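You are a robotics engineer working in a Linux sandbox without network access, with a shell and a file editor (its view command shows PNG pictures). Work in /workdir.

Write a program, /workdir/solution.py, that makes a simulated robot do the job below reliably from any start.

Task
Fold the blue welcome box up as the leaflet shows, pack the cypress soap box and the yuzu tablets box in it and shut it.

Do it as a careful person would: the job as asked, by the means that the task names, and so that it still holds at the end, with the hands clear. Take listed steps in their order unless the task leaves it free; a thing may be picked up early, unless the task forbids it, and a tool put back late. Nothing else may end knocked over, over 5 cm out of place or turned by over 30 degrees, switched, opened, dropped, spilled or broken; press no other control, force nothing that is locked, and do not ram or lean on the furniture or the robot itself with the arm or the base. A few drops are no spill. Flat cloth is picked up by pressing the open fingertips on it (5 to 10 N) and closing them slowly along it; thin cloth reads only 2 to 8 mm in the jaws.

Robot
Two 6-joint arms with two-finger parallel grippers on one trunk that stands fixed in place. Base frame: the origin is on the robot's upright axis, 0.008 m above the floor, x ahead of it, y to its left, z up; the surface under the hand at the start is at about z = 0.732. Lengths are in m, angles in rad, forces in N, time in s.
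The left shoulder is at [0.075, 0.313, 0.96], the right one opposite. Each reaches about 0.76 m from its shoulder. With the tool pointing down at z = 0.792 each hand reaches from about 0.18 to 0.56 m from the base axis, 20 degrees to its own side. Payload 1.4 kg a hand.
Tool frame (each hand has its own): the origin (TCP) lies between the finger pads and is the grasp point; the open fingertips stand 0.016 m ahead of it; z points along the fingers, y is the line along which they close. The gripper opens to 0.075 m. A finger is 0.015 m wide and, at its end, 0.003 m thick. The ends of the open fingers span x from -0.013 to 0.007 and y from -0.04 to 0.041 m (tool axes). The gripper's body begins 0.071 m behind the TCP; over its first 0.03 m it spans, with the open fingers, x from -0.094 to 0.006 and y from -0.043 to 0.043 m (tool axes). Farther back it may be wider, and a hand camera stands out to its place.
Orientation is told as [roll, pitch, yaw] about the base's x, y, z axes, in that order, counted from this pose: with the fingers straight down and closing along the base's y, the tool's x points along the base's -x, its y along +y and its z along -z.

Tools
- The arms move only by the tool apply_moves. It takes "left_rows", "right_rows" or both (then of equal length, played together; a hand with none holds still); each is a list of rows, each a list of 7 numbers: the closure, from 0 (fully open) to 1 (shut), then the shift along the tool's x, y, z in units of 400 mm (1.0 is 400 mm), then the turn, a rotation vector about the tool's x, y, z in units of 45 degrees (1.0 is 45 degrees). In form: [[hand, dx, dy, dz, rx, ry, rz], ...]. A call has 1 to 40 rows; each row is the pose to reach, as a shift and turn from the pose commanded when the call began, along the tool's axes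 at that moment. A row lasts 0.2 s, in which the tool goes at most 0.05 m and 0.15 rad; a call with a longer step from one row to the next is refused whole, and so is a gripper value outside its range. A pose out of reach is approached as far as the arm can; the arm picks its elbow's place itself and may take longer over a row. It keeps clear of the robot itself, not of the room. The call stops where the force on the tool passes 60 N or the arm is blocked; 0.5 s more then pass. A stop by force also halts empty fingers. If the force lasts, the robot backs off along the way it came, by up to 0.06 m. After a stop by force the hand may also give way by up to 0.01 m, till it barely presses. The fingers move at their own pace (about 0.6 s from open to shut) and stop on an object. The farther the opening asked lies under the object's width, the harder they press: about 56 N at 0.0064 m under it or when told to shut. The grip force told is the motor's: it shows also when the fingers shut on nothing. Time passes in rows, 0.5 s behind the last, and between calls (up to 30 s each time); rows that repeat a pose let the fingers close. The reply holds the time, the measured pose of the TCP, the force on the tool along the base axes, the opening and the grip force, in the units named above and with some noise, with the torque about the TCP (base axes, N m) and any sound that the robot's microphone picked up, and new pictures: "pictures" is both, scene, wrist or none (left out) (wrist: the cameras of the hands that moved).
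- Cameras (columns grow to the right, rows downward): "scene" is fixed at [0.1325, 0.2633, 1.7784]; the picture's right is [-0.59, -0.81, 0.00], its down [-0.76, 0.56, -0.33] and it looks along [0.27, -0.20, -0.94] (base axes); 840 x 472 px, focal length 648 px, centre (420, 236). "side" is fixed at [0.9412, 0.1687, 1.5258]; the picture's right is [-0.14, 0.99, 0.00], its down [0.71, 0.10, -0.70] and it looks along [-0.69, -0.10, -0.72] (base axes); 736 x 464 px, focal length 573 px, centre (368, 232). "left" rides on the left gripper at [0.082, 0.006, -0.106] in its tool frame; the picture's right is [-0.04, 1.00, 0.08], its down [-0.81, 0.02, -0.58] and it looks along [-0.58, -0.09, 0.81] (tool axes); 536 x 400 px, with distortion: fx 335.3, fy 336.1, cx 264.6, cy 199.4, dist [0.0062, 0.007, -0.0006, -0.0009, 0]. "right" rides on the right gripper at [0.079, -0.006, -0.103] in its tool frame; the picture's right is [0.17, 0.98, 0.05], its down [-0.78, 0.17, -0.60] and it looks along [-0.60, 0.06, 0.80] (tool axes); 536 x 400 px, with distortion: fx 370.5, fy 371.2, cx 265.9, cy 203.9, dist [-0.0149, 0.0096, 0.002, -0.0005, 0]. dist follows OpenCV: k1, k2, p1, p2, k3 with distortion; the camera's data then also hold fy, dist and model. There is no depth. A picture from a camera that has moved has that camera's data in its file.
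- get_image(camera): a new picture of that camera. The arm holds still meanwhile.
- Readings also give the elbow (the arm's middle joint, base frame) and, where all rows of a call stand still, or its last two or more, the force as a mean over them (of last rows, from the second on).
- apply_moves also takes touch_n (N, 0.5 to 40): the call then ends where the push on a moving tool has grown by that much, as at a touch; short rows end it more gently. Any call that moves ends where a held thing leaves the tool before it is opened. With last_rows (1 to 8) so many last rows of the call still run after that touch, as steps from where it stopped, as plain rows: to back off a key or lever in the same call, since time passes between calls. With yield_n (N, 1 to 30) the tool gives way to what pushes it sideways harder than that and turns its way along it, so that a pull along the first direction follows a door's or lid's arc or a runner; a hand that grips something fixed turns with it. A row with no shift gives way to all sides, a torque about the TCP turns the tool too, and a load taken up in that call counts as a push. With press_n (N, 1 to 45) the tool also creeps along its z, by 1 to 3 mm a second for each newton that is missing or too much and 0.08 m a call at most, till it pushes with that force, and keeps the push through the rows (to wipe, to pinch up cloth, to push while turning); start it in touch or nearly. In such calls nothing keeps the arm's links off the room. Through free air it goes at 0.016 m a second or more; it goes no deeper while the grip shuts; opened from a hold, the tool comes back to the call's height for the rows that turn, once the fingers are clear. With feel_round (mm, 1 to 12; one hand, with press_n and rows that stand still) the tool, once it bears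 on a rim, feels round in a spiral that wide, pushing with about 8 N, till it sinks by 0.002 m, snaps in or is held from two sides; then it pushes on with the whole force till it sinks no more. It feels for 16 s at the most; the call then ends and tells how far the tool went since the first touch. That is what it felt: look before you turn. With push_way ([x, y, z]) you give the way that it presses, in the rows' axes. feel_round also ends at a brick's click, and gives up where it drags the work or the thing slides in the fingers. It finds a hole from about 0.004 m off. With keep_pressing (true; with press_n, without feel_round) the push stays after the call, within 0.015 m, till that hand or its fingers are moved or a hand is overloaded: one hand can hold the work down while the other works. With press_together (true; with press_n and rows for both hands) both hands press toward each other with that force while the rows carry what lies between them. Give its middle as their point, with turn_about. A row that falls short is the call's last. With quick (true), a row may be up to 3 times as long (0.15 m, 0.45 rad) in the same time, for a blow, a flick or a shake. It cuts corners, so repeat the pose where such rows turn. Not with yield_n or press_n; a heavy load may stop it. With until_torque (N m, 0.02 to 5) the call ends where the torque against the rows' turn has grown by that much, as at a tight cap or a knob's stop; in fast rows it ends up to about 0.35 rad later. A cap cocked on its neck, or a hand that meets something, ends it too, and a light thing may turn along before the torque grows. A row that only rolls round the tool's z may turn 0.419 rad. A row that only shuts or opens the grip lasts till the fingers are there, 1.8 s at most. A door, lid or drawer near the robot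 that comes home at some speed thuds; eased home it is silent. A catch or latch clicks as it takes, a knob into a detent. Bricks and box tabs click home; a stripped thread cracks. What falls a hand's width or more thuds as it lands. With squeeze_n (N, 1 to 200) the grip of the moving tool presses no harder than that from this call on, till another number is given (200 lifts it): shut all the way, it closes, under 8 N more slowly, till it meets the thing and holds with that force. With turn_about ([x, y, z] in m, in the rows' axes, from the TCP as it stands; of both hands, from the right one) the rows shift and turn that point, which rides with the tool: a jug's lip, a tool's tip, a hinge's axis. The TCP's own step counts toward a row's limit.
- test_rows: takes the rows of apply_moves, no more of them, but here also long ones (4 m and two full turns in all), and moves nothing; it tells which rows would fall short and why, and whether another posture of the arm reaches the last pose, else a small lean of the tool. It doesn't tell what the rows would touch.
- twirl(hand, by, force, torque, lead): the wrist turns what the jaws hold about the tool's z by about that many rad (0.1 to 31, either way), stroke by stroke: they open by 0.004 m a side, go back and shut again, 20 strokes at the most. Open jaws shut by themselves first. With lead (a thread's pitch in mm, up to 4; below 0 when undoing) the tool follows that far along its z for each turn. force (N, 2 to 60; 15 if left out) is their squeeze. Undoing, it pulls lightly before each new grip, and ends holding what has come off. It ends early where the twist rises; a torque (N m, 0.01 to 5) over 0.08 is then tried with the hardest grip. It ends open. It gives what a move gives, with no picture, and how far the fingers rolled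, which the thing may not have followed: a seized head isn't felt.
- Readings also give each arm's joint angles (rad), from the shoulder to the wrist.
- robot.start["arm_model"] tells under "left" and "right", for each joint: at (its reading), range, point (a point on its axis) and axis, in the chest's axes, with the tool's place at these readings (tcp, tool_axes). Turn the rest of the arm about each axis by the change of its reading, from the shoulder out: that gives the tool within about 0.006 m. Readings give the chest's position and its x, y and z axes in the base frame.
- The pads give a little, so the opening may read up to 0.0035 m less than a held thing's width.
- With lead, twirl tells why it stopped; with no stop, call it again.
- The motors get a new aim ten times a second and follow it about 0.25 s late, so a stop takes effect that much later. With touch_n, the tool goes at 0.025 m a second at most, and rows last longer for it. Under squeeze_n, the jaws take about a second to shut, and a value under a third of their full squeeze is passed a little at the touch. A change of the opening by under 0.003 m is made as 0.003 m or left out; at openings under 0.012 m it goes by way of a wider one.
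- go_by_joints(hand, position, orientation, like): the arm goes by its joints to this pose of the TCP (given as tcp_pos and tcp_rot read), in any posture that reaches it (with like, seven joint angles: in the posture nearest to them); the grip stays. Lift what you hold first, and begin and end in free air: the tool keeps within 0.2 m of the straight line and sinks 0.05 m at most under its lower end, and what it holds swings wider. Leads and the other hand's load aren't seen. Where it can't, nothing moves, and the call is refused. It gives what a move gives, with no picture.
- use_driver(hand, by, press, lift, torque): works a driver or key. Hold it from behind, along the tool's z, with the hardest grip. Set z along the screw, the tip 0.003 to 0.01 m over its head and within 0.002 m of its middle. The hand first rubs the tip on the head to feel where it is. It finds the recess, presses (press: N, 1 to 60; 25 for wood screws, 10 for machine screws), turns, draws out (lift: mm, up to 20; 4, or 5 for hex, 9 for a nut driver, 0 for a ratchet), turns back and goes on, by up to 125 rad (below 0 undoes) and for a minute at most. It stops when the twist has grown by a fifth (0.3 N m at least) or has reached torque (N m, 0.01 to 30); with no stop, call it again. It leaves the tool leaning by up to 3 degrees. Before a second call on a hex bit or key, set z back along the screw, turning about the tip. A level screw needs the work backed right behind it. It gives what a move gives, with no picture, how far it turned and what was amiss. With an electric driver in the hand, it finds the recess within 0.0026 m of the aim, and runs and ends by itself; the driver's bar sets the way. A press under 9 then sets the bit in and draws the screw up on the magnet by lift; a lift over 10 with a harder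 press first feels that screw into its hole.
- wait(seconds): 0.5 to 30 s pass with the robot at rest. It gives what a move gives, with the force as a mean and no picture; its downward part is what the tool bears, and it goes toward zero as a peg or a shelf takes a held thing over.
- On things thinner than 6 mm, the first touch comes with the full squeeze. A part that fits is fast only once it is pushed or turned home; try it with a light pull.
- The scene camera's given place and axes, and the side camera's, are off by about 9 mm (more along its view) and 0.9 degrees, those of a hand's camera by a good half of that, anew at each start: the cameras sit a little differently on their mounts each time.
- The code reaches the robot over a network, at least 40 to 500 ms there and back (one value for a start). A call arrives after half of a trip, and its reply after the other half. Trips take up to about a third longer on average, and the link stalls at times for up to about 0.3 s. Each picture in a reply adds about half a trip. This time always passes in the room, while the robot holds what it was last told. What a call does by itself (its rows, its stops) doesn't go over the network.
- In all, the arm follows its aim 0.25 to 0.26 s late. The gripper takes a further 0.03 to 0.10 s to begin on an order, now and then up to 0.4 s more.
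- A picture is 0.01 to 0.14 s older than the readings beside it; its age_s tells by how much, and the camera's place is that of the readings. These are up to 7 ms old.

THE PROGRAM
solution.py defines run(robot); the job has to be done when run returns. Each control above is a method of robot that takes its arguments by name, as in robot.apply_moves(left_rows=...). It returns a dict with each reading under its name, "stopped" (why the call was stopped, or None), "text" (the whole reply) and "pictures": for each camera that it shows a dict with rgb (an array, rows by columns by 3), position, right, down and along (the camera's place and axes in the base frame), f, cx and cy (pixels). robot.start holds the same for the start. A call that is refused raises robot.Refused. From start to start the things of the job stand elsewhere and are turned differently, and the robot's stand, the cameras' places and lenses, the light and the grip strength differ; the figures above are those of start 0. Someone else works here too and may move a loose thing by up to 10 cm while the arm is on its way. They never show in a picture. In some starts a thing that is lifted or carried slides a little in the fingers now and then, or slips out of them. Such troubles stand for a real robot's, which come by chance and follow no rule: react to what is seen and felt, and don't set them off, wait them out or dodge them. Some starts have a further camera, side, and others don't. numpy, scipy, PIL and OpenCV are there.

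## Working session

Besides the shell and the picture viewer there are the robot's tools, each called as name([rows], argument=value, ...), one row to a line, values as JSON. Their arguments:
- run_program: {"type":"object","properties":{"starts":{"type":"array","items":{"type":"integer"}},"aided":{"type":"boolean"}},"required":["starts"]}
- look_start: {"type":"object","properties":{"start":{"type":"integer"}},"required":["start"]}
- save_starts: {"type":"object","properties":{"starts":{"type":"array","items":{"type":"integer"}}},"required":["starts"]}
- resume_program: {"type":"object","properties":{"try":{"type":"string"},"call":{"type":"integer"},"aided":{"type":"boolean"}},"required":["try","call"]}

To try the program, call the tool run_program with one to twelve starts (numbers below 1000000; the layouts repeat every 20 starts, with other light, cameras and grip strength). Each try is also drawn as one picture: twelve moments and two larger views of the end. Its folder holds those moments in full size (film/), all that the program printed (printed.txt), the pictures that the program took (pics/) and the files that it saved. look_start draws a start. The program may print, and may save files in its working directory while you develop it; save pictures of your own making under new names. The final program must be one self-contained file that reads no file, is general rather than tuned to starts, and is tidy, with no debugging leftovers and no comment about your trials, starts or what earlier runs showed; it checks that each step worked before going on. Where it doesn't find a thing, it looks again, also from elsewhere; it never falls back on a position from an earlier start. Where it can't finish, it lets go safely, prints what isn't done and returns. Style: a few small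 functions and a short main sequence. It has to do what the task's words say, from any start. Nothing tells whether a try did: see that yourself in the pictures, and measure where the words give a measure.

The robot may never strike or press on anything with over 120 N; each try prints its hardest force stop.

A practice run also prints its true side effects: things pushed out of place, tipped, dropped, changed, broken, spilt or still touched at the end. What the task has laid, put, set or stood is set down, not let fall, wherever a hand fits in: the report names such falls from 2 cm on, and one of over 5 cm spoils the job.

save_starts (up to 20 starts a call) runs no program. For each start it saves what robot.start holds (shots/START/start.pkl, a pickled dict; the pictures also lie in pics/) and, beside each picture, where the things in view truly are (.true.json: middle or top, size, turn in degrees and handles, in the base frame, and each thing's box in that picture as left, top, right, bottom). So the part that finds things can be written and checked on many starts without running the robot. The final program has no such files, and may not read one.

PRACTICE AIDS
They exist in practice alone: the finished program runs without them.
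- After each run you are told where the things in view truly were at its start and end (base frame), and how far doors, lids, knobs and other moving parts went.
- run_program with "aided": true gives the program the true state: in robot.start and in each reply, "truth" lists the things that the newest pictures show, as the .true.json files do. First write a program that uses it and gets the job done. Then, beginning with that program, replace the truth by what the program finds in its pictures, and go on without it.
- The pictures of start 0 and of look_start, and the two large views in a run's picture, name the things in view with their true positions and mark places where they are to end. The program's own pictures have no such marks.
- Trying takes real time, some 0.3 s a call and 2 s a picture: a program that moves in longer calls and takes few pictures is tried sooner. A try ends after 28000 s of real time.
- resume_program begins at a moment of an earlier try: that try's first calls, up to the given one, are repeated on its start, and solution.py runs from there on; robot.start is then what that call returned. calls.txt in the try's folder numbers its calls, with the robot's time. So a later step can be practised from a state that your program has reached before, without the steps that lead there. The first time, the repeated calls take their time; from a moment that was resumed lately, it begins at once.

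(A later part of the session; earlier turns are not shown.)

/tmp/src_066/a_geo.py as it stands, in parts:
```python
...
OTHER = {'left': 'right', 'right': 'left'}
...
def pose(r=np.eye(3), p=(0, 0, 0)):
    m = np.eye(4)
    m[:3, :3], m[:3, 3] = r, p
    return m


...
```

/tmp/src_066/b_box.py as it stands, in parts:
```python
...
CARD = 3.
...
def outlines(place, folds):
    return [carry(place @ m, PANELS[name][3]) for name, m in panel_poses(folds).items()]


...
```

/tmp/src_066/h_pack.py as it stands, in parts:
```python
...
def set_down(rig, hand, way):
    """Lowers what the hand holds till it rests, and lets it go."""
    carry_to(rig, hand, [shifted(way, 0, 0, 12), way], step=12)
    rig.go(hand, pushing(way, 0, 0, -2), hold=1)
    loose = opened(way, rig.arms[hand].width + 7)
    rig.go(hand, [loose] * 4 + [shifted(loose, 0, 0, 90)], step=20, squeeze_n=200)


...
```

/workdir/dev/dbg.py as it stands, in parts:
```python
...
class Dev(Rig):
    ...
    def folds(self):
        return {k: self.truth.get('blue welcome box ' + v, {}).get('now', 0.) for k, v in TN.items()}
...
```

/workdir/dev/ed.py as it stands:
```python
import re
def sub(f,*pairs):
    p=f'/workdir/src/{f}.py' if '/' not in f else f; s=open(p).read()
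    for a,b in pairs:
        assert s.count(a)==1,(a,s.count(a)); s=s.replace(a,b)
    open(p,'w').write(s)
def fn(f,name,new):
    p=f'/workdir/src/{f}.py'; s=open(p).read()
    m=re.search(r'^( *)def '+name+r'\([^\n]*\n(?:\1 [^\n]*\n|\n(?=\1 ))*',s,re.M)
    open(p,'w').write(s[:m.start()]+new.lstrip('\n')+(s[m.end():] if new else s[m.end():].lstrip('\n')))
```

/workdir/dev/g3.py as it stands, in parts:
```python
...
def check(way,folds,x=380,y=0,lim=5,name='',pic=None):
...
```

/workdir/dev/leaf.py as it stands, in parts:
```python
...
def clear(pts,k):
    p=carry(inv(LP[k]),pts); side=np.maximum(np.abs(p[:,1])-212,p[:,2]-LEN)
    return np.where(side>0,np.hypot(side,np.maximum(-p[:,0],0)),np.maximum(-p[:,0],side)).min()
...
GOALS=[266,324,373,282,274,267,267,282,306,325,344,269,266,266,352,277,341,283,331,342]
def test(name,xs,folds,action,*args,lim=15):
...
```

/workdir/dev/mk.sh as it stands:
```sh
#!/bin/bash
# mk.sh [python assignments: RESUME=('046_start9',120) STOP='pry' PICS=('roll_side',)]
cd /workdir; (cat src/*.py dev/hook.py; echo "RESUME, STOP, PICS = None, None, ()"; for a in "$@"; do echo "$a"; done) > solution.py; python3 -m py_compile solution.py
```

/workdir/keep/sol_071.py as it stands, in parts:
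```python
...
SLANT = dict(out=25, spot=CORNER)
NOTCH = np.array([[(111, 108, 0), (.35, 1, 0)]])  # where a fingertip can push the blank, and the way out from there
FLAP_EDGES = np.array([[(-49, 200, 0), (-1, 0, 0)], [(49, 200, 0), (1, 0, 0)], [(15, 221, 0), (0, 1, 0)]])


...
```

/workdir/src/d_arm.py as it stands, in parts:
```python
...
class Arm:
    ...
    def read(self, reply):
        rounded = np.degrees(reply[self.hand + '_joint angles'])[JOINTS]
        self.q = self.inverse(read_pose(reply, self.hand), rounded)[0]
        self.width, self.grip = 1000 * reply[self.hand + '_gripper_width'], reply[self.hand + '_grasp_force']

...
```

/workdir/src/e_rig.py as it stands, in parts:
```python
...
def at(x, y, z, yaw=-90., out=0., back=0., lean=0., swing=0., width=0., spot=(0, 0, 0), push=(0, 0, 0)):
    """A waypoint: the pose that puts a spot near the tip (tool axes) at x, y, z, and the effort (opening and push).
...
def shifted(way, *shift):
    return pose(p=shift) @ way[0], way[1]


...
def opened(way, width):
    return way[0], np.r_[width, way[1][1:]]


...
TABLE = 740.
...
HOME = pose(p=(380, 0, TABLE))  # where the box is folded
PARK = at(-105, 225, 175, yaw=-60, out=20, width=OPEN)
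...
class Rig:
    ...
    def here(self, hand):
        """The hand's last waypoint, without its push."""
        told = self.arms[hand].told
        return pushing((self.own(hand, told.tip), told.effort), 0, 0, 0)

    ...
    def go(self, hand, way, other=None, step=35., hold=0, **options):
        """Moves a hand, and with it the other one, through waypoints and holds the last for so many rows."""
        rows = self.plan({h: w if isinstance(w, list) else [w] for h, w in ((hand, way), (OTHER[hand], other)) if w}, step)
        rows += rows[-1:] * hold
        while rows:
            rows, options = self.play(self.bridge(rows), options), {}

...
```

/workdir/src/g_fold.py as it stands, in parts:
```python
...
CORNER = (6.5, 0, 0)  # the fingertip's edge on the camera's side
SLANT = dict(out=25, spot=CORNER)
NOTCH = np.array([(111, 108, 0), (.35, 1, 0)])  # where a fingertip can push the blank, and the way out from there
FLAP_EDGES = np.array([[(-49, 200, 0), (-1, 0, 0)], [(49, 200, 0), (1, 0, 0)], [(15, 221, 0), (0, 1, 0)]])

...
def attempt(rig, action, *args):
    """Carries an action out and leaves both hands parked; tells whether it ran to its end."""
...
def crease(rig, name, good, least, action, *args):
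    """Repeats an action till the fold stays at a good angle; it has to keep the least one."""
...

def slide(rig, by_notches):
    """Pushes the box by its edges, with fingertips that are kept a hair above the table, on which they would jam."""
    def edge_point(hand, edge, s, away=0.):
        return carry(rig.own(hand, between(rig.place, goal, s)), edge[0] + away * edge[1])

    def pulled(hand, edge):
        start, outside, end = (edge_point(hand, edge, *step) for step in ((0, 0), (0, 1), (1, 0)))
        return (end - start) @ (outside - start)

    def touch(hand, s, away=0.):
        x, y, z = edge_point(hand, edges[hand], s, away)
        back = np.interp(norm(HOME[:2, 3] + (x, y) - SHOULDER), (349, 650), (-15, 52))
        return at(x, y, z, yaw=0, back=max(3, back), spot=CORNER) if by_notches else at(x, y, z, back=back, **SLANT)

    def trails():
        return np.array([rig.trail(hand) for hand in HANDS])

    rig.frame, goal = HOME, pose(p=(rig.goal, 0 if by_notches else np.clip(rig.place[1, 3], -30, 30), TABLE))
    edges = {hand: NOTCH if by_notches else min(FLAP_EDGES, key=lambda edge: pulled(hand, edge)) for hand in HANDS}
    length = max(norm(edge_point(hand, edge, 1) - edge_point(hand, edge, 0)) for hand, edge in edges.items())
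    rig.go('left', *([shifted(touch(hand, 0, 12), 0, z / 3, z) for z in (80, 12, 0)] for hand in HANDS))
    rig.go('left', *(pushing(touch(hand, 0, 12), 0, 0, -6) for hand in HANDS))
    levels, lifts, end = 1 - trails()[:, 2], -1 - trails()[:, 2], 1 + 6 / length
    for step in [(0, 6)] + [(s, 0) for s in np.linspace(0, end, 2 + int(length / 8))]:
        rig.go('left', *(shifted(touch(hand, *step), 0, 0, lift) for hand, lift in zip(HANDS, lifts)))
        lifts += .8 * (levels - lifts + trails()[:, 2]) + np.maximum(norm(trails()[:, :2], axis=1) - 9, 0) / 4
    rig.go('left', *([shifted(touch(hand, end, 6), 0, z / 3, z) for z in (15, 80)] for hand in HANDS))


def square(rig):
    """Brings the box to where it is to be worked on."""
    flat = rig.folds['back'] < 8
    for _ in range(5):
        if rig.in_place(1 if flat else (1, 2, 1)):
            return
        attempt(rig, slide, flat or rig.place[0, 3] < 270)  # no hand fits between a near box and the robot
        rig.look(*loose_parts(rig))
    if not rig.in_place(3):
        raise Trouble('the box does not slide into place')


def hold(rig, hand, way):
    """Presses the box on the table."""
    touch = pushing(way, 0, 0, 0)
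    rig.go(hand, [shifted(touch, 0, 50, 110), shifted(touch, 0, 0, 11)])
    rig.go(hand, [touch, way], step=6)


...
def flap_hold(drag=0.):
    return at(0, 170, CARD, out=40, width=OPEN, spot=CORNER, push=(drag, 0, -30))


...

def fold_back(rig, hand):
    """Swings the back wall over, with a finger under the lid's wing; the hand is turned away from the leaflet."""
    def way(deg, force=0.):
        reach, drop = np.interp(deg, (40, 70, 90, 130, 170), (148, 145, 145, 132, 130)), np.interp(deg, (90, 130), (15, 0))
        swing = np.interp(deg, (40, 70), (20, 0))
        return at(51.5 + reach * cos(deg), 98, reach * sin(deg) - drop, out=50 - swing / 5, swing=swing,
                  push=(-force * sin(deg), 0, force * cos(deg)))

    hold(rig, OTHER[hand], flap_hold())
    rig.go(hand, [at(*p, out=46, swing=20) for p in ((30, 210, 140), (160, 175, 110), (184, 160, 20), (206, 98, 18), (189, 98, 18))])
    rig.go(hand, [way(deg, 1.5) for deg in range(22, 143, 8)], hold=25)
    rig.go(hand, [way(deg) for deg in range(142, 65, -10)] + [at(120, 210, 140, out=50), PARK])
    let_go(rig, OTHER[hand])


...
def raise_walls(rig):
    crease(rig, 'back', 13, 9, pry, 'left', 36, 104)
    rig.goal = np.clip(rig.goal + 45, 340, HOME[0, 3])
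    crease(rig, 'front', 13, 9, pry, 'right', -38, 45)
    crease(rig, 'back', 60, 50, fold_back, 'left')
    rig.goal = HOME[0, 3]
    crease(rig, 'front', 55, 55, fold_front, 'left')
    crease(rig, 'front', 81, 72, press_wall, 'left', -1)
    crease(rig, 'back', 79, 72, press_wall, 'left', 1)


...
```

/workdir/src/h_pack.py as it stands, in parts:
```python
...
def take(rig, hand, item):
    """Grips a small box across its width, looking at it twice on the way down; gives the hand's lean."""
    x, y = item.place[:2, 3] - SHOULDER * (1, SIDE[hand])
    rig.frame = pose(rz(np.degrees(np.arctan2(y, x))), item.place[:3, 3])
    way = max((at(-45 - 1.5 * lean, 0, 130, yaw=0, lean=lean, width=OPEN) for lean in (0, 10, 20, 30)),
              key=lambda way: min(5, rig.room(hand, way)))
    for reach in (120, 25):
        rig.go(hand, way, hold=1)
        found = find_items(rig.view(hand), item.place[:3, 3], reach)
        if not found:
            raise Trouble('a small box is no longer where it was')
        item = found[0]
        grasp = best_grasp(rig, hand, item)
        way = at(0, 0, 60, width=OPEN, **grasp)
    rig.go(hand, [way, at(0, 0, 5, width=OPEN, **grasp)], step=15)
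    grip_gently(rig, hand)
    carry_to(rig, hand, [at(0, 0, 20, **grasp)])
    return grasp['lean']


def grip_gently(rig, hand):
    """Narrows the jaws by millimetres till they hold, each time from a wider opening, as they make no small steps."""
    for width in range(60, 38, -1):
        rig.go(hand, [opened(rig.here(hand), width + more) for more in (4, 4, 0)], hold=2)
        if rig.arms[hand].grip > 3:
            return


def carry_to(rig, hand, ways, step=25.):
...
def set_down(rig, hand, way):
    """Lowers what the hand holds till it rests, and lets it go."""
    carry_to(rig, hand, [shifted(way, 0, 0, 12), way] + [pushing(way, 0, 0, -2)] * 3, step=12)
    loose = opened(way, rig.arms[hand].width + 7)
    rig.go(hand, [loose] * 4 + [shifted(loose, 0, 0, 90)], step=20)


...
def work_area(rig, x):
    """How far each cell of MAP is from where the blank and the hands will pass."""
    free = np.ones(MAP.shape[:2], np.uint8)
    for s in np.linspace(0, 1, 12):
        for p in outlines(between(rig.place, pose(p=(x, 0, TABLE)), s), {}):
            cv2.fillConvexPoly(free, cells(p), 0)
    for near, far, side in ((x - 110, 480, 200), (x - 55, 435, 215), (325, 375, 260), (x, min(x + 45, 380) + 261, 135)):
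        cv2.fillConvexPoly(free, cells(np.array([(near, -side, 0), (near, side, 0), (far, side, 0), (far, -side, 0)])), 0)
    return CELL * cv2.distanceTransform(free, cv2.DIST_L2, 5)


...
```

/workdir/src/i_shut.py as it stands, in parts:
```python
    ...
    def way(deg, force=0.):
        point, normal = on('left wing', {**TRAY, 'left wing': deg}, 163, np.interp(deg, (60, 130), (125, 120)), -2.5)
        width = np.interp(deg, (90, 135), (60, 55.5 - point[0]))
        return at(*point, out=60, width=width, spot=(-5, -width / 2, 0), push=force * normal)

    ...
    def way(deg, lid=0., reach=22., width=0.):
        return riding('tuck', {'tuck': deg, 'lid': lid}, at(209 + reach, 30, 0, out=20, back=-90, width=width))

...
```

```bash
cd /workdir && python3 - <<'EOF'
exec(open('dev/ed.py').read())
fn('h_pack','grip_gently','''def grip_gently(rig, hand):
    """Narrows the jaws by millimetres till they hold, each time from afar, as their own steps would crush a carton."""
    for width in range(60, 38, -1):
        rig.go(hand, opened(rig.here(hand), width + 6), hold=1, squeeze_n=200)
        rig.go(hand, opened(rig.here(hand), width), hold=2, squeeze_n=6)
        if rig.arms[hand].grip > 3:
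            return
''')
sub('h_pack',("shifted(loose, 0, 0, 90)], step=20)","shifted(loose, 0, 0, 90)], step=20, squeeze_n=200)"))
EOF
sed -n 20,62p src/h_pack.py; cat dev/lk.py dev/pv.py; python3 dev/lk.py 081_start45 141,151 e
```

```text
def take(rig, hand, item):
    """Grips a small box across its width, looking at it twice on the way down; gives the hand's lean."""
    x, y = item.place[:2, 3] - SHOULDER * (1, SIDE[hand])
    rig.frame = pose(rz(np.degrees(np.arctan2(y, x))), item.place[:3, 3])
    way = max((at(-45 - 1.5 * lean, 0, 130, yaw=0, lean=lean, width=OPEN) for lean in (0, 10, 20, 30)),
              key=lambda way: min(5, rig.room(hand, way)))
    for reach in (120, 25):
        rig.go(hand, way, hold=1)
        found = find_items(rig.view(hand), item.place[:3, 3], reach)
        if not found:
            raise Trouble('a small box is no longer where it was')
        item = found[0]
        grasp = best_grasp(rig, hand, item)
        way = at(0, 0, 60, width=OPEN, **grasp)
    rig.go(hand, [way, at(0, 0, 5, width=OPEN, **grasp)], step=15)
    grip_gently(rig, hand)
    carry_to(rig, hand, [at(0, 0, 20, **grasp)])
    return grasp['lean']


def grip_gently(rig, hand):
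    """Narrows the jaws by millimetres till they hold, each time from afar, as their own steps would crush a carton."""
    for width in range(60, 38, -1):
        rig.go(hand, opened(rig.here(hand), width + 6), hold=1, squeeze_n=200)
        rig.go(hand, opened(rig.here(hand), width), hold=2, squeeze_n=6)
        if rig.arms[hand].grip > 3:
            return


def carry_to(rig, hand, ways, step=25.):
    rig.go(hand, [opened(way, rig.arms[hand].told.effort[0]) for way in ways], step=step)
    if not rig.arms[hand].holds_item():
        raise Trouble('a small box is not in the jaws')


def set_down(rig, hand, way):
    """Lowers what the hand holds till it rests, and lets it go."""
    carry_to(rig, hand, [shifted(way, 0, 0, 12), way] + [pushing(way, 0, 0, -2)] * 3, step=12)
    loose = opened(way, rig.arms[hand].width + 7)
    rig.go(hand, [loose] * 4 + [shifted(loose, 0, 0, 90)], step=20, squeeze_n=200)


# lk.py RUN n,n [t|e]: overlays of the looks ending at these calls (truth or estimate)
exec(open('/workdir/dev/pre.py').read())
O=[]
for e,V in looks(sys.argv[1]):
    if e['n'] in eval(sys.argv[2]+','):
        f=e['tfolds'] if sys.argv[3:]!=['e'] else e['folds']
        O+=[overlay(v,e['place'],f,(440,330),text=str(e['n'])) for v in V]
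grid(O,3)
# pv.py RUN n,n,.. cam x0,y0,x1,y1 scale cols
exec(open('/workdir/dev/pre.py').read())
L=load(sys.argv[1])['log']; ns=eval(sys.argv[2]+','); x0,y0,x1,y1=eval(sys.argv[4]); s=float(sys.argv[5]); O=[]
for e in L:
    if e['kind']=='pic' and e['n'] in ns and e['cam'] in sys.argv[3]:
        o=np.zeros((y1-y0,x1-x0,3),np.uint8); a=e['pic']['rgb'][y0:y1,x0:x1,::-1]; o[:a.shape[0],:a.shape[1]]=255*(a/255.)**.65
        o=cv2.resize(o,None,fx=s,fy=s,interpolation=cv2.INTER_CUBIC); cv2.putText(o,f"{e['n']} {e['tag']}",(3,14),0,.5,(0,0,255),1); O.append(o)
grid(O,int(sys.argv[6]))
```

View /workdir/v/m.png

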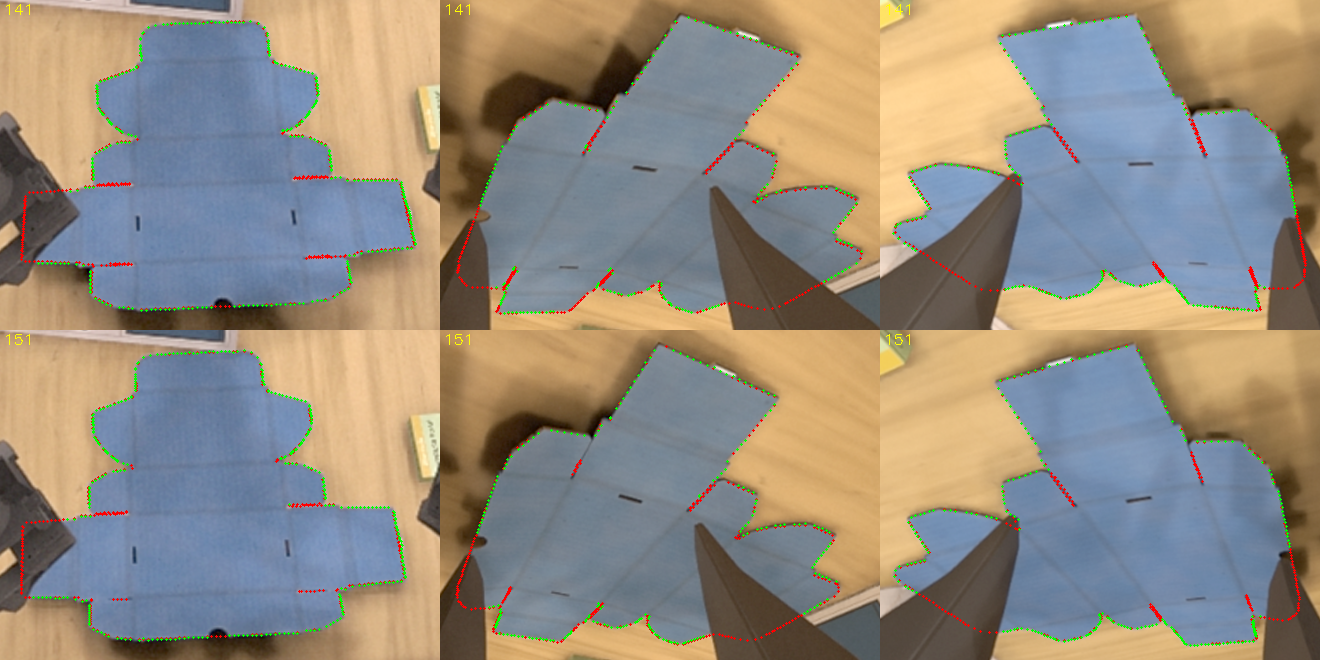

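```bash
cd /workdir && cat dev/leaf.py; for s in 40 42 43 46 50 51 52 53 54 57 58; do echo "== $s"; grep "^0 " runs/081_start$s/trace.txt | grep -v "near\|spot" | awk '/ pry left/{p=1} /fold_front/{p=0} p' | cut -c3-110 | sed 's/  */ /g; s/ e[-0-9,]* / /' | paste -s -d';'; done
```

```text
# clearance of every action to the leaflet in all layouts (mock rig)
exec(open('/workdir/dev/g3.py').read())
FEET=np.array([(581,215,529,-211),(710,250,658,-169),(677,266,703,-175),(600,228,529,-182),(735,199,606,-211),(648,370,603,-63),(465,447,594,50),(510,302,632,-108),(616,225,571,-195),(681,244,642,-185),(681,421,674,-21),(577,463,565,50),(603,354,532,-66),(690,128,539,-275),(629,260,710,-143),(603,399,642,12),(677,354,661,-66),(652,234,613,-185),(581,470,619,34),(694,260,684,-175)],float).reshape(-1,2,2)
s0=shot(0)[0]; pic=s0['pictures']['scene']; cam=camera_pose(pic)
def ray(u,v): return cam[:3,:3]@[(u-pic['cx'])/pic['f'],(v-pic['cy'])/pic['f'],1]
def ground(u,v): r=ray(u,v); return cam[:3,3]+r*(732-cam[2,3])/r[2]
a,b=ground(292,226),ground(499,118); d=(b-a)/norm(b-a); r=ray(208,72); o=cam[:3,3]-a; top=cam[:3,3]+r*np.roots([r@r,2*r@o,o@o-297**2]).min()
LEAN,LEN=np.degrees(np.arctan2(norm((top-a)[:2]),(top-a)[2])),norm(top-a)
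LP=[pose(rz(np.degrees(np.arctan2(*(f[1]-f[0])*(1,-1))))@ry(LEAN),(*f.mean(0),TABLE)) for f in FEET]
def clear(pts,k):
    p=carry(inv(LP[k]),pts); side=np.maximum(np.abs(p[:,1])-212,p[:,2]-LEN)
    return np.where(side>0,np.hypot(side,np.maximum(-p[:,0],0)),np.maximum(-p[:,0],side)).min()
class Mock(Rig):
    def __init__(s,x,y=0):
        s.arms={h:Arm(s0,h) for h in HANDS}; s.frame=HOME; s.place=pose(p=(x,y,TABLE)); s.folds=dict.fromkeys(PANELS,0.); s.goal=x; s.rec=[]; s.heard=''; s.park(); s.rec=[]; s.frame=s.place
    def play(s,rows,options):
        f=sys._getframe(2)
        for row in rows:
            for h,r in row.items():
                a=s.arms[h]; a.told=r; a.q=a.command(r.tip,np.zeros(3),r.q)[0]; a.width=max(9,r.effort[0]); s.rec.append((f'{f.f_code.co_name}+{f.f_lineno-f.f_code.co_firstlineno}',h,arm_parts(a,a.q,a.width)))
        return []
    def look(s,*a,**k): s.frame=s.place
GOALS=[266,324,373,282,274,267,267,282,306,325,344,269,266,266,352,277,341,283,331,342]
def test(name,xs,folds,action,*args,lim=15):
    o=[]
    for x in sorted(set(xs)):
        m=Mock(x); m.folds.update(folds); action(m,*args); P=[(t,h,np.vstack([cloud(p)[0][::4] for p in parts[10:]]+parts[:10])) for t,h,parts in m.rec if max(p[:,0].max() for p in parts)>490]
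        for k in range(20):
            if xs[k]==x and P:
                c,t,h,p=min(((clear(p,k),t,h,p) for t,h,p in P),key=lambda e:e[0])
                if c<lim: w=p[np.argmin([clear(q[None],k) for q in p])]; o.append(f'{k}:{c:.0f}({t[-8:]} {h[0]} {ints(w-(0,0,TABLE))})')
    print(name,args,' '.join(o))
if __name__=='__main__':
    print('lean',LEAN,LEN,a,b)
    X1=[int(np.clip(g+45,340,380)//20*20) for g in GOALS]; X2=[380]*20; W=dict(back=82,front=82)
    test('pry',X1,{},pry,'right',-38,45); test('pry',X1,{},pry,'left',-38,45)
    for h in HANDS:
        test('back',X1,{},fold_back,h); test('press',X2,W,press_wall,h,1); test('ear',X2,W,fold_ear,h,'back'); test('roll',X2,W,roll_side,h); test('wing',X2,W,fold_wing,h); test('lid',X2,W,close_lid,h)
== 40
81 pry left 36 104;91 look 256,-20,-1 back16+0;91 slide ;112 look 342,-9,2 floor16-0 back16-1;112 pry right -38 45;122 look 346,-9,3 floor7-0 front12-0 back10-1;122 pry right -38 45;132 look 350,-9,3 front19-1 back10-1;132 fold_back left;143 look 350,-9,3 floor0-0 back78-1;143 slide ;158 look 377,-9,0 back78-4 lfe1+1 lbe-1+0 rfe-0+1 rbe-1+1
== 42
104 pry left 36 104;114 look 381,2,0 floor6-1 back6-0;114 pry left 36 104;124 look 372,3,-1 floor0-0 back18-0;124 pry right -38 45;134 look 365,0,-1 front7-1 back18+0;134 slide ;146 look 384,0,0 back18-0;146 pry right -38 45;156 look 386,-1,1 floor17-0 front17-0 back17+0;156 fold_back left;167 look 387,2,1 floor0-0 back77-1
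== 43
104 pry left 36 104;114 look 274,0,1 back16+0;114 slide ;132 look 343,3,0 back16+1;132 pry right -38 45;142 look 342,0,1 front15-1 back17+0;142 fold_back left;153 look 343,1,1 back77-1;153 slide ;167 look 384,4,-1 back77-3 lfe1+1 lbe-1+0 rfe0+1 rbe-1+0
== 46
114 pry left 36 104;124 look 262,15,-2 back17+1;124 slide ;144 look 345,4,-1 floor17-0 back17+0;144 pry right -38 45;154 look 345,4,0 front18+1 back16+0;154 fold_back left;165 look 345,4,0 floor0-0 back77-0;165 slide ;179 look 382,4,0 back77-3 lfe1+1 lbe-1+1 rfe0+2 rbe-1+2
== 50
105 pry left 36 104;115 look 346,10,1 back17-0;115 slide ;129 look 383,9,0 back17-2;129 pry right -38 45;139 look 387,9,1 front13-1 back16-1;139 pry right -38 45;149 look 386,9,2 floor16-0 front20+0 back16-1;149 fold_back left;160 look 388,12,2 floor0-0 back78-1
== 51
105 pry left 36 104;115 look 259,14,-1 back16-0;115 slide ;135 look 339,-4,1 floor16-0 back16-1;135 pry right -38 45;145 look 343,-5,2 floor6-1 front13-0 back12-1;145 pry right -38 45;155 look 348,-5,2 front20-0 back12-1;155 fold_back left;166 look 348,-4,2 back14-1;166 fold_back left;177 look 348,-4,2 floor0-0 back78-1;177 slide ;192 look 382,-3,0 back78-3 lfe1+2 lbe-1+1 rfe0+2 rbe-1+1
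== 52
99 pry left 36 104;109 look 262,7,-1 back11-0;109 pry left 36 104;119 look 245,13,-7 back16-1;119 slide ;142 look 342,-4,1 floor16-0 back16-0;142 pry right -38 45;152 look 337,-18,0 floor11-0 front13-1 back12-1;152 pry right -38 45;162 look 340,-22,0 front24-0 back12-1;162 fold_back left;173 look 340,-20,0 floor0-0 back15-1;173 fold_back left;184 look 341,-19,0 back77-1;184 slide ;198 look 385,-19,0 back77-3 lfe1+1 lbe-1+1 rfe-0+1 rbe-1+1
== 53
106 pry left 36 104;116 look 241,18,-4 floor13-0 back13-1;116 slide ;130 look 267,9,-1 back13-0;130 pry left 36 104;140 look 235,29,-7 floor0-0 back16-0;140 slide ;165 look 339,13,-3 floor16+0 back16-0;165 pry right -38 45;175 look 344,-3,-5 floor5-0 front6-0 back13-1;175 slide ;187 look 343,-7,2 back13-0;187 pry right -38 45;197 look 356,-15,1 front13-2 back13-0;197 slide ;209 look 341,-14,0 floor5+0 back13-0;209 pry right -38 45;219 look 349,-28,-4 floor0-0 front25-1 back13-1;219 fold_back left;230 look 348,-25,-4 back15-0;230 fold_back left;241 look 345,-22,-4 back77-1;241 slide ;256 look 384,-20,1 back77-2 lfe1+1 lbe-1+1 rfe0+1 rbe-1+1
== 54
137 pry left 36 104;147 look 349,-6,0 back17-0;147 slide ;160 look 382,-5,0 back17-2;160 pry right -38 45;170 look 383,-5,1 floor15+0 front16-0 back15-0;170 fold_back left;181 look 383,-4,1 floor0-0 back77-1
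== 57
85 pry left 36 104;95 look 278,-3,1 back18-1;95 slide ;113 look 343,-2,0 back18-2;113 pry right -38 45;123 look 350,-3,1 floor16+0 front14+0 back17-1;123 fold_back left;134 look 351,0,1 floor0-0 back77-1;134 slide ;147 look 383,-1,0 back77-3 lfe1+1 lbe-1+1 rfe0+2 rbe-1+1
== 58
83 pry left 36 104;93 look 329,-2,-3 back16-0;93 slide ;109 look 375,-15,0 back16+0;109 pry right -38 45;119 look 374,-18,-1 floor11-0 front11-1 back15-1;119 pry right -38 45;129 look 375,-18,-1 front20-0 back14-1;129 fold_back left;140 look 374,-18,-1 floor0-0 back77-0
```

View /workdir/runs/081_start45/film.png

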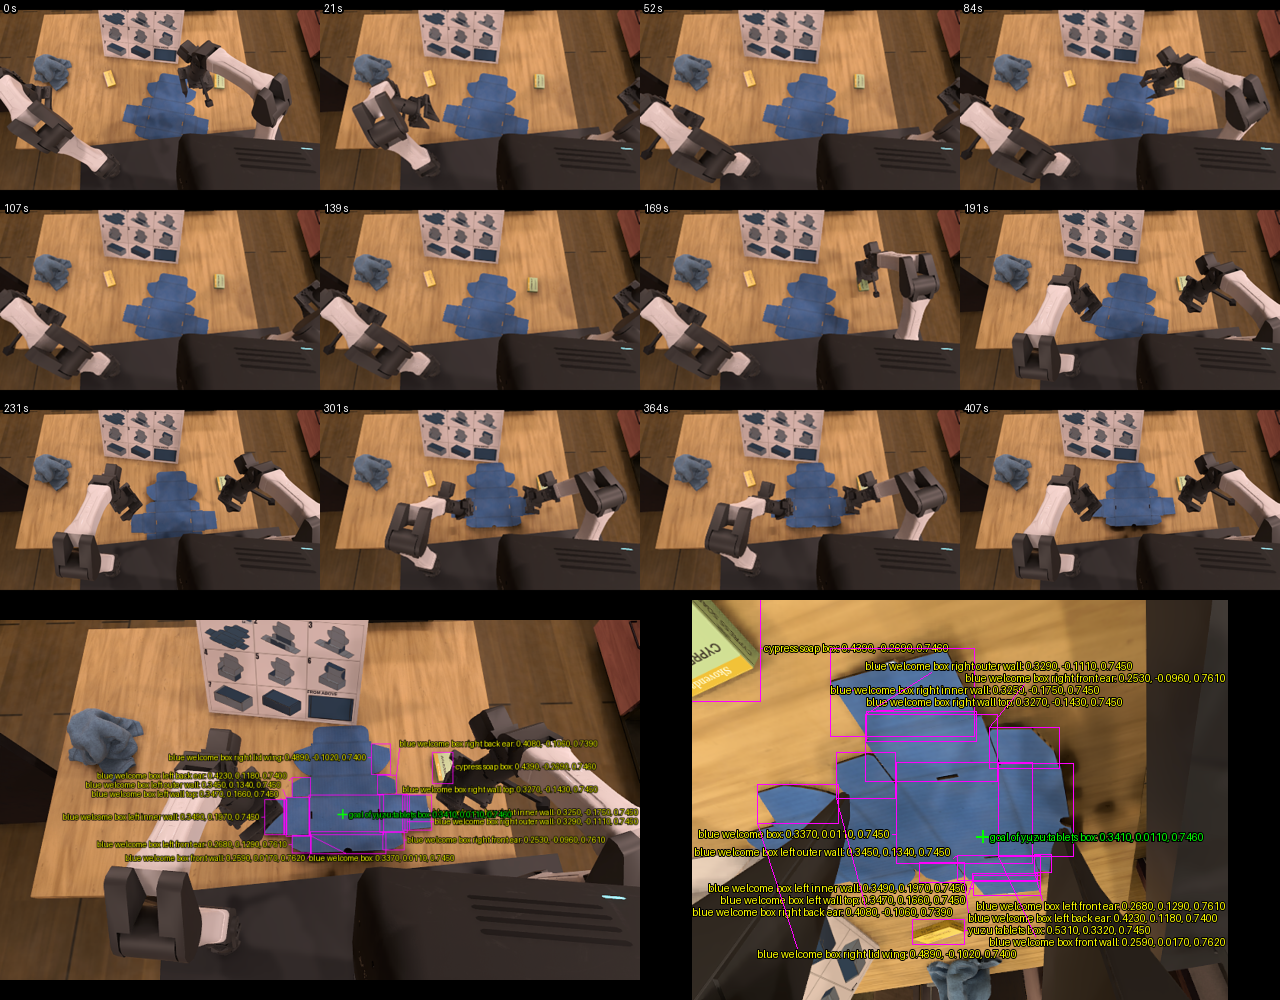

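```bash
cd /workdir && cp -r src keep/src_090 && python3 - <<'EOF'
exec(open('dev/ed.py').read())
sub('g_fold',("""NOTCH = np.array([(111, 108, 0), (.35, 1, 0)])  # where a fingertip can push the blank, and the way out from there
""","""NOTCH = np.array([[(111, 108, 0), (.35, 1, 0)]])  # where a fingertip can push the blank, and the way out from there
WALL_FOOT = np.array([[(52, 75, CARD), (-1, 0, 0)]])
"""),
("def slide(rig, by_notches):","def slide(rig, choice):"),
("""        return at(x, y, z, yaw=0, back=max(3, back), spot=CORNER) if by_notches else at(x, y, z, back=back, **SLANT)
""","""        if choice is NOTCH:
            return at(x, y, z, yaw=0, back=max(3, back), spot=CORNER)
        return at(x, y, z, out=38, back=max(3, back), spot=CORNER) if choice is WALL_FOOT else at(x, y, z, back=back, **SLANT)
"""),
("0 if by_notches else np.clip","0 if choice is NOTCH else np.clip"),
("{hand: NOTCH if by_notches else min(FLAP_EDGES, key","{hand: min(choice, key"),
("""        attempt(rig, slide, flat or rig.place[0, 3] < 270)  # no hand fits between a near box and the robot
""","""        near = rig.place[0, 3] < 270  # no hand fits between such a box and the robot
        attempt(rig, slide, FLAP_EDGES if not (flat or near) else NOTCH if rig.folds['back'] < 25 else WALL_FOOT)
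"""),
("""    rig.goal = np.clip(rig.goal + 45, 340, HOME[0, 3])
    crease(rig, 'front', 13, 9, pry, 'right', -38, 45)
    crease(rig, 'back', 60, 50, fold_back, 'left')
    rig.goal = HOME[0, 3]
""","""    crease(rig, 'back', 30, 25, fold_back, 'left', 78)  # high enough to clear the leaflet, low enough for the next pry
    rig.goal = HOME[0, 3]
    crease(rig, 'front', 13, 9, pry, 'right', -38, 45)
    crease(rig, 'back', 60, 50, fold_back, 'left', 142)
"""),
("def fold_back(rig, hand):","def fold_back(rig, hand, end):"),
("Swings the back wall over, with","Swings the back wall to that angle, with"),
("""    hold(rig, OTHER[hand], flap_hold())
    rig.go(hand, [at(*p, out=46, swing=20) for p in ((30, 210, 140), (160, 175, 110), (184, 160, 20), (206, 98, 18), (189, 98, 18))])
    rig.go(hand, [way(deg, 1.5) for deg in range(22, 143, 8)], hold=25)
    rig.go(hand, [way(deg) for deg in range(142, 65, -10)] + [at(120, 210, 140, out=50), PARK])
""","""    low = rig.folds['back'] < 28
    under = ((160, 175, 110), (184, 160, 20), (206, 98, 18), (189, 98, 18)) if low else ((120, 210, 110), (155, 180, 45), (180, 98, 45))
    hold(rig, OTHER[hand], flap_hold())
    rig.go(hand, [at(*p, out=46, swing=20) for p in ((30, 210, 140), *under)])
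    rig.go(hand, [way(deg, 1.5) for deg in range(22 if low else 30, end + 1, 8)], hold=25)
    rig.go(hand, [way(deg) for deg in np.linspace(end, .65 * end - 20, 8)])
    rig.go(hand, [at(120, 210, rig.here(hand)[0][2, 3] + 17, out=50), at(80, 215, 150, out=45), PARK])
"""))
sub('h_pack',("(x, min(x + 45, 380) + 261, 135)","(x, max(x + 261, 575), 135)"))
EOF
cat dev/g3.py | head -60; cat dev/mock.py
```

```text
exec(open('/workdir/dev/pre.py').read())
from scipy.spatial import ConvexHull
def boxp(x,y,z): return np.array([(a,b,c) for a in x for b in y for c in z],float)
def cyl(a,b,r):
    a,b=np.array(a,float),np.array(b,float); d=(b-a)/norm(b-a); u=np.cross(d,[.3,.5,.81]); u/=norm(u); v=np.cross(d,u)
    return np.array([e+r*(u*np.cos(t)+v*np.sin(t)) for e in(a,b) for t in np.arange(10)*np.pi/5])
def hand_parts(w):
    P=[]
    for s in(1,-1):
        sec=[(0,-5,1.7),(26,-31,6),(45,-50,14.5),(54,-62,18.5),(66,-90,23.7),(82,-90,23.7)]
        for a,b in zip(sec,sec[1:]): P.append(np.vstack([boxp((x,6.5),(s*w/2,s*(w/2+t)),(-h,)) for h,x,t in(a,b)]))
    return P+[boxp((-94,6),(-41,41),(-84,-104)),cyl((-44,0,-104),(-44,0,-215),29),boxp((-20,90),(-4,4),(-131,-139)),boxp((75,105),(-18,18),(-118,-150))]
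def arm_parts(arm,q,w):
    arm.q=q; tip=arm.tip(); _,p,ax=arm.forward(q+arm.offsets+arm.bend(q)); p=carry(arm.base,p); a=arm.base[:3,:3]@ax[4]; c=carry(tip,(-44,0,-186)); a=a*np.sign(a@(p[4]-c))
    return [carry(tip,x) for x in hand_parts(w)]+[cyl(c+30*a,c+92*a,31),cyl(c,p[3],28),cyl(p[3],p[2],28)]
def box_parts(B,folds):
    M=panel_poses(folds)
    return {k:carry(B@M[k],np.vstack([v[3]+[0,0,1.5],v[3]-[0,0,1.5]])) for k,v in PANELS.items()}
def draw(parts,az,el,size=(400,330),sc=.95,ctr=(10,0,85),text=''):
    R=(rz(az)@ry(el)); d,r,u=R[:,0],-R[:,1],R[:,2]; W,H=size
    im=np.full((H,W,3),235,np.uint8); zb=np.full((H,W),1e9)
    for pts,col in parts:
        q=np.stack([(pts-ctr)@r*sc+W/2,H/2-(pts-ctr)@u*sc,(pts-ctr)@d],1); h=ConvexHull(q)
        for tri,eq in zip(h.simplices,h.equations):
            if eq[2]>-1e-3: continue
            t=q[tri,:2]; x0,y0=np.maximum(t.min(0).astype(int),0); x1,y1=np.minimum(t.max(0).astype(int)+2,(W,H))
            if x1<=x0 or y1<=y0: continue
            m=np.zeros((y1-y0,x1-x0),np.uint8); cv2.fillConvexPoly(m,np.round((t-(x0,y0))*16).astype(np.int32),1,shift=4)
            X,Y=np.meshgrid(np.arange(x0,x1),np.arange(y0,y1)); z=np.clip(-(eq[0]*X+eq[1]*Y+eq[3])/eq[2],q[tri,2].min(),q[tri,2].max()); m=(m>0)&(z<zb[y0:y1,x0:x1])
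            zb[y0:y1,x0:x1][m]=z[m]; im[y0:y1,x0:x1][m]=np.array(col)*(.62+.38*(eq[:3]@[-.4,-.6,-.69]))
    e=np.abs(cv2.Laplacian(np.minimum(zb,2000),cv2.CV_64F))>8; im[e]=im[e]*.55
    cv2.putText(im,text,(3,14),0,.45,(0,0,200),1); return im
def scene(arms,qs,ws,B,folds,F=np.eye(4)):
    P=[(carry(inv(F),x),(120,230,150) if h=='left' else (140,170,255)) for h in HANDS for x in arm_parts(arms[h],qs[h],ws[h])]
    for k,x in box_parts(B,folds).items(): P.append((carry(inv(F),x),(255,210,120) if 'ear' in k or 'wing' in k or k=='tuck' else (255,150,90)))
    return P
VIEWS={'o':(35,30),'p':(-35,30),'f':(0,1),'s':(90,1),'t':(0,89),'l':(-90,1),'b':(150,30)}
A0=Arm(shot(9)[0],'left')
def cloud(x):
    h=ConvexHull(x); E={tuple(sorted((t[i],t[(i+1)%3]))) for t in h.simplices for i in range(3)}
    return np.vstack([np.linspace(x[a],x[b],int(norm(x[a]-x[b])/2)+2) for a,b in E]),h.equations
def dist(a,b):
    return min((p[0]@q[1][:,:3].T+q[1][:,3]).max(1).min() for p,q in((a,b),(b,a)))
PN=['tip']+['fing']*4+['tip']+['fing']*4+['plate','neck','brk','cam','j5','l4','fore']
def check(way,folds,x=380,y=0,lim=5,name='',pic=None):
    a=A0; a.base=pose(p=(-x,-y,-740)); m,e=way
    q,miss=a.command(m,np.zeros(3),np.array([0.,40,80,50,90,0])); H=arm_parts(a,q,e[0]); B=box_parts(np.eye(4),folds); C=[cloud(h) for h in H]; o=[]
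    for k,b in B.items():
        cb=cloud(b); d=[dist(c,cb) if norm(h.mean(0)-b.mean(0))<230 else 99 for h,c in zip(H,C)]
        if min(d)<lim: o.append(f'{short(k)}/{PN[np.argmin(d)]} {min(d):.0f}')
    z=[h[:,2].min() for h in H[10:]]; c=carry(m,(-44,0,-94))+(x,0,740); bd=np.hypot(c[0]-145,max(0,c[2]-880))
    print(name,' '.join(o),f'| low {PN[10+np.argmin(z)]} {min(z):.0f}' if min(z)<25 else '',f'| beam {bd:.0f}' if bd<90 else '',f'| MISS {miss:.0f} q {ints(q)}' if miss>.5 else f'| q {ints(q)}' if np.minimum(q-a.range[:,0],a.range[:,1]-q).min()<6 else '')
    if pic is not None: pic.append([(h,(120,230,150)) for h in H]+[(b,(255,210,120) if 'ear' in k or 'wing' in k or k=='tuck' else (255,150,90)) for k,b in B.items()])
def sheet(P,vs='os',**k):
    cv2.imwrite('/workdir/v/m.png',np.vstack([np.hstack([draw(p,*VIEWS[v],**k) for p in P]) for v in vs]))

def show(run,ns,vs='os',sc=.95,ctr=(10,0,85),cols=4):
    L=load(run); arms={}; O=[]
    for h,v in L['arms'].items(): arms[h]=Arm.__new__(Arm); vars(arms[h]).update(v)
    for e in L['log']:
# exec: mock(run, n) gives an offline rig from a saved state
import glob, pickle, sys
exec(''.join(open(f).read() for f in sorted(glob.glob('/workdir/src/*.py'))))
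np.set_printoptions(precision=1, suppress=True, linewidth=200)
class MockRig(Rig):
    def play(s,rows,options):
        f=sys._getframe(2)
        for row in rows:
            for h,r in row.items():
                a=s.arms[h]; a.told=r; a.q=a.command(r.tip,np.zeros(3),r.q)[0]; a.width=max(9,r.effort[0]); s.rec.append((f'{f.f_code.co_name}+{f.f_lineno-f.f_code.co_firstlineno}',h,r))
        return []
    def look(s,*a,**k): s.frame=s.place
def mock(run,n):
    s=pickle.loads(pickle.load(open(glob.glob(f'/workdir/runs/{run}*')[0]+'/states.pkl','rb'))[n])
    rig=MockRig.__new__(MockRig); vars(rig).update(s['rig']); rig.arms={}; rig.rec=[]
    for h,v in s['arms'].items(): rig.arms[h]=Arm.__new__(Arm); vars(rig.arms[h]).update(v,told=Row(*v['told']))
    return rig
```

```bash
cd /workdir && dev/mk.sh && sed -i "s/test('back',X1,{},fold_back,h);/test('back',X1,{},fold_back,h,142);/" dev/leaf.py && python3 - <<'EOF'
__name__='x'
exec(open('dev/leaf.py').read())
for x in (235,266,380):
    check(at(40,75,CARD,out=38,back=3,spot=CORNER),dict(back=43),x,name=f'foot{x}',lim=8)
    check(shifted(at(40,75,CARD,out=38,back=3,spot=CORNER),0,27,80),dict(back=43),x,name=f'foot up{x}',lim=8)
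for b in (43,55):
    check(at(52,75,CARD+1,out=38,back=3,spot=CORNER),dict(back=b),300,name=f'foot b{b}',lim=8)
for b in (43,55,65,77):
    check(opened(at(-38,45,CARD,back=-35,spot=(0,34,0)),60),dict(back=b),380,name=f'pry b{b}',lim=30)
for b in (30,43,55):
    for p in ((30, 210, 140),(120, 210, 110),(138,195,78), (155, 180, 45),(168,139,45), (180, 98, 45)):
        check(at(*p,out=46,swing=20),dict(back=b),380,name=f'in b{b} {p}',lim=8)
for x in (240,255): check(flap_hold(),{},x,name=f'hold {x}')
G=[int(g//10*10+12) for g in GOALS]
test('back1',G,dict(back=16),fold_back,'left',78); test('back2',[392]*20,dict(back=43),fold_back,'left',142)
for b in (30,43):
    print(b,[int(clear(np.vstack(outlines(pose(p=(392,0,TABLE)),dict(back=b))),k)) for k in range(20)])
EOF
```

```text
foot235 floor/tip -0 back/tip 6   
foot up235    
foot266 floor/tip -0 back/tip 6   
foot up266    
foot380 floor/tip -0 back/tip 6   
foot up380    
foot b43 floor/tip 1 back/tip -1 lbe/tip 6   
foot b55 floor/tip 1 back/tip -1 lbe/tip 4   
pry b43 floor/tip 1 front/tip 8   | q 40,67,55,86,68,-56
pry b55 floor/tip 1 front/tip 8 lid/j5 13 tuck/j5 13   | q 40,67,55,86,68,-56
pry b65 floor/tip 1 front/tip 8 back/fing 30 lid/j5 -6 tuck/j5 -6 rbe/fing 30 rw/j5 15   | q 40,67,55,86,68,-56
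pry b77 floor/tip 1 front/tip 8 back/fing 24 lid/j5 -20 tuck/j5 -20 rbe/fing 24 rw/j5 6   | q 40,67,55,86,68,-56
in b30 (30, 210, 140)    
in b30 (120, 210, 110)    
in b30 (138, 195, 78)    
in b30 (155, 180, 45)    
in b30 (168, 139, 45) lw/tip 3   
in b30 (180, 98, 45) lw/tip -3   
in b43 (30, 210, 140)    
in b43 (120, 210, 110)    
in b43 (138, 195, 78)    
in b43 (155, 180, 45)    
in b43 (168, 139, 45)    
in b43 (180, 98, 45) lid/fing 7 lw/fing -5   
in b55 (30, 210, 140)    
in b55 (120, 210, 110)    
in b55 (138, 195, 78)    
in b55 (155, 180, 45)    
in b55 (168, 139, 45)    
in b55 (180, 98, 45) tuck/fing 0 lw/plate 2   
hold 240 li/tip -0   
hold 255 li/tip -0   
back1 ('left', 78) 
back2 ('left', 142) 12:10(_back+11 l 576,104,40)
30 [-2, 98, 113, 0, 82, 43, 33, 26, 28, 84, 101, 11, -13, 55, 96, 70, 90, 60, 54, 111]
43 [41, 143, 158, 44, 123, 87, 73, 68, 73, 128, 146, 56, 30, 92, 140, 115, 135, 105, 98, 156]
```

```bash
cd /workdir && python3 - <<'EOF'
exec(open('dev/ed.py').read())
sub('g_fold',("""    low = rig.folds['back'] < 28
    under = ((160, 175, 110), (184, 160, 20), (206, 98, 18), (189, 98, 18)) if low else ((120, 210, 110), (155, 180, 45), (180, 98, 45))
""","""    if rig.folds['back'] < 32:
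        start, under = 22, [(160, 175, 110), (184, 160, 20), (206, 98, 18), (189, 98, 18)]
    else:
        start, under = 30, [(120, 210, 110), (160, 180, 40), (186, 98, 40)]
"""),("range(22 if low else 30, end + 1, 8)","range(start, end + 1, 8)"),("'back', 30, 25, fold_back, 'left', 78","'back', 32, 25, fold_back, 'left', 70"))
EOF
dev/mk.sh "RESUME=('081_start45',111)" "STOP='fold_front'"
```

```text
(no output)
```

resume_program(try="081_start45", call=111, aided=true)

```text
start 45: the program ran to its end; ended at 474 s after 130 calls; force stops 0; side effects: none; picture: runs/091_start45/film.png
truly, at the start (base frame, m): blue welcome box middle [0.271, 0.055, 0.739], turned -107.0 degrees; cypress soap box middle [0.454, -0.253, 0.746], turned -10.0 degrees; blue welcome box inside top [0.275, 0.054, 0.74], turned -107.0 degrees; yuzu tablets box middle [0.531, 0.332, 0.745], turned -165.0 degrees; blue welcome box right back ear middle [0.314, -0.075, 0.739], turned to 0.0 degrees (shut 90.0, open 0.0); blue welcome box right lid wing middle [0.394, -0.09, 0.739], turned to 0.0 degrees (shut 90.0, open 0.0); blue welcome box right outer wall middle [0.236, -0.062, 0.739], turned to -0.0 degrees (shut 90.0, open 0.0); blue welcome box right wall top middle [0.226, -0.093, 0.739], turned to -0.0 degrees (shut 90.0, open 0.0); blue welcome box back wall middle [0.349, 0.032, 0.739], turned to -0.0 degrees (shut 90.0, open 0.0); blue welcome box right inner wall middle [0.217, -0.123, 0.739], turned to -0.0 degrees (shut 90.0, open 0.0); blue welcome box lid middle [0.424, 0.009, 0.739], turned to -0.0 degrees (shut 90.0, open 0.0); blue welcome box right front ear middle [0.163, -0.029, 0.739], turned to -0.0 degrees (shut 90.0, open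 0.0); blue welcome box tuck flap middle [0.496, -0.013, 0.739], turned to -0.0 degrees (shut 90.0, open 0.0); blue welcome box front wall middle [0.195, 0.079, 0.739], turned to 0.0 degrees (shut 90.0, open 0.0); blue welcome box left back ear middle [0.38, 0.14, 0.739], turned to 0.0 degrees (shut 90.0, open 0.0); blue welcome box left lid wing middle [0.454, 0.107, 0.739], turned to 0.0 degrees (shut 90.0, open 0.0)
truly, at the end (base frame, m): blue welcome box middle [0.38, 0.015, 0.739], turned -90.0 degrees; cypress soap box middle [0.439, -0.269, 0.746], turned -1.0 degrees; blue welcome box inside top [0.384, 0.015, 0.74], turned -90.0 degrees; yuzu tablets box middle [0.531, 0.332, 0.745], turned -165.0 degrees; blue welcome box left front ear middle [0.304, 0.128, 0.751], turned to 0.6 degrees (shut 90.0, open 0.0); blue welcome box left inner wall middle [0.38, 0.202, 0.739], turned to 0.0 degrees (shut 90.0, open 0.0); blue welcome box right front ear middle [0.303, -0.097, 0.751], turned to 1.2 degrees (shut 90.0, open 0.0); blue welcome box left wall top middle [0.38, 0.17, 0.739], turned to -0.0 degrees (shut 90.0, open 0.0); blue welcome box right inner wall middle [0.379, -0.171, 0.739], turned to 0.3 degrees (shut 90.0, open 0.0); blue welcome box left lid wing middle [0.453, 0.118, 0.845], turned to 1.5 degrees (shut 90.0, open 0.0); blue welcome box right wall top middle [0.379, -0.14, 0.739], turned to -0.3 degrees (shut 90.0, open 0.0); blue welcome box left outer wall middle [0.38, 0.138, 0.739], turned to 0.1 degrees (shut 90.0, open 0.0); blue welcome box right lid wing middle [0.453, -0.088, 0.845], turned to -0.0 degrees (shut 90.0, open 0.0); blue welcome box right outer wall middle [0.38, -0.107, 0.739], turned to -0.0 degrees (shut 90.0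, open 0.0); blue welcome box left back ear middle [0.438, 0.128, 0.765], turned to -1.1 degrees (shut 90.0, open 0.0); blue welcome box right back ear middle [0.437, -0.097, 0.765], turned to -1.1 degrees (shut 90.0, open 0.0)
truly, parts that move: blue welcome box right back ear turns from 90 (shut) to 0 (open) degrees: 0 at the start, -3.6 to 0 on the way, -1.1 at the end; blue welcome box right lid wing turns from 90 (shut) to 0 (open) degrees: 0 at the start, 0 to 0 on the way, -0 at the end; blue welcome box right outer wall turns from 90 (shut) to 0 (open) degrees: -0 at the start, -0.5 to 0.2 on the way, -0 at the end; blue welcome box right wall top turns from 90 (shut) to 0 (open) degrees: -0 at the start, -0.4 to -0 on the way, -0.3 at the end; blue welcome box back wall turns from 90 (shut) to 0 (open) degrees: -0 at the start, -0 to 77.7 on the way, 77.7 at the end; blue welcome box right inner wall turns from 90 (shut) to 0 (open) degrees: -0 at the start, -0 to 0.6 on the way, 0.3 at the end; blue welcome box lid turns from 90 (shut) to 0 (open) degrees: -0 at the start, -0.7 to 9.8 on the way, 1.3 at the end; blue welcome box right front ear turns from 90 (shut) to 0 (open) degrees: -0 at the start, -0 to 1.3 on the way, 1.2 at the end
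STOP 439 s
```

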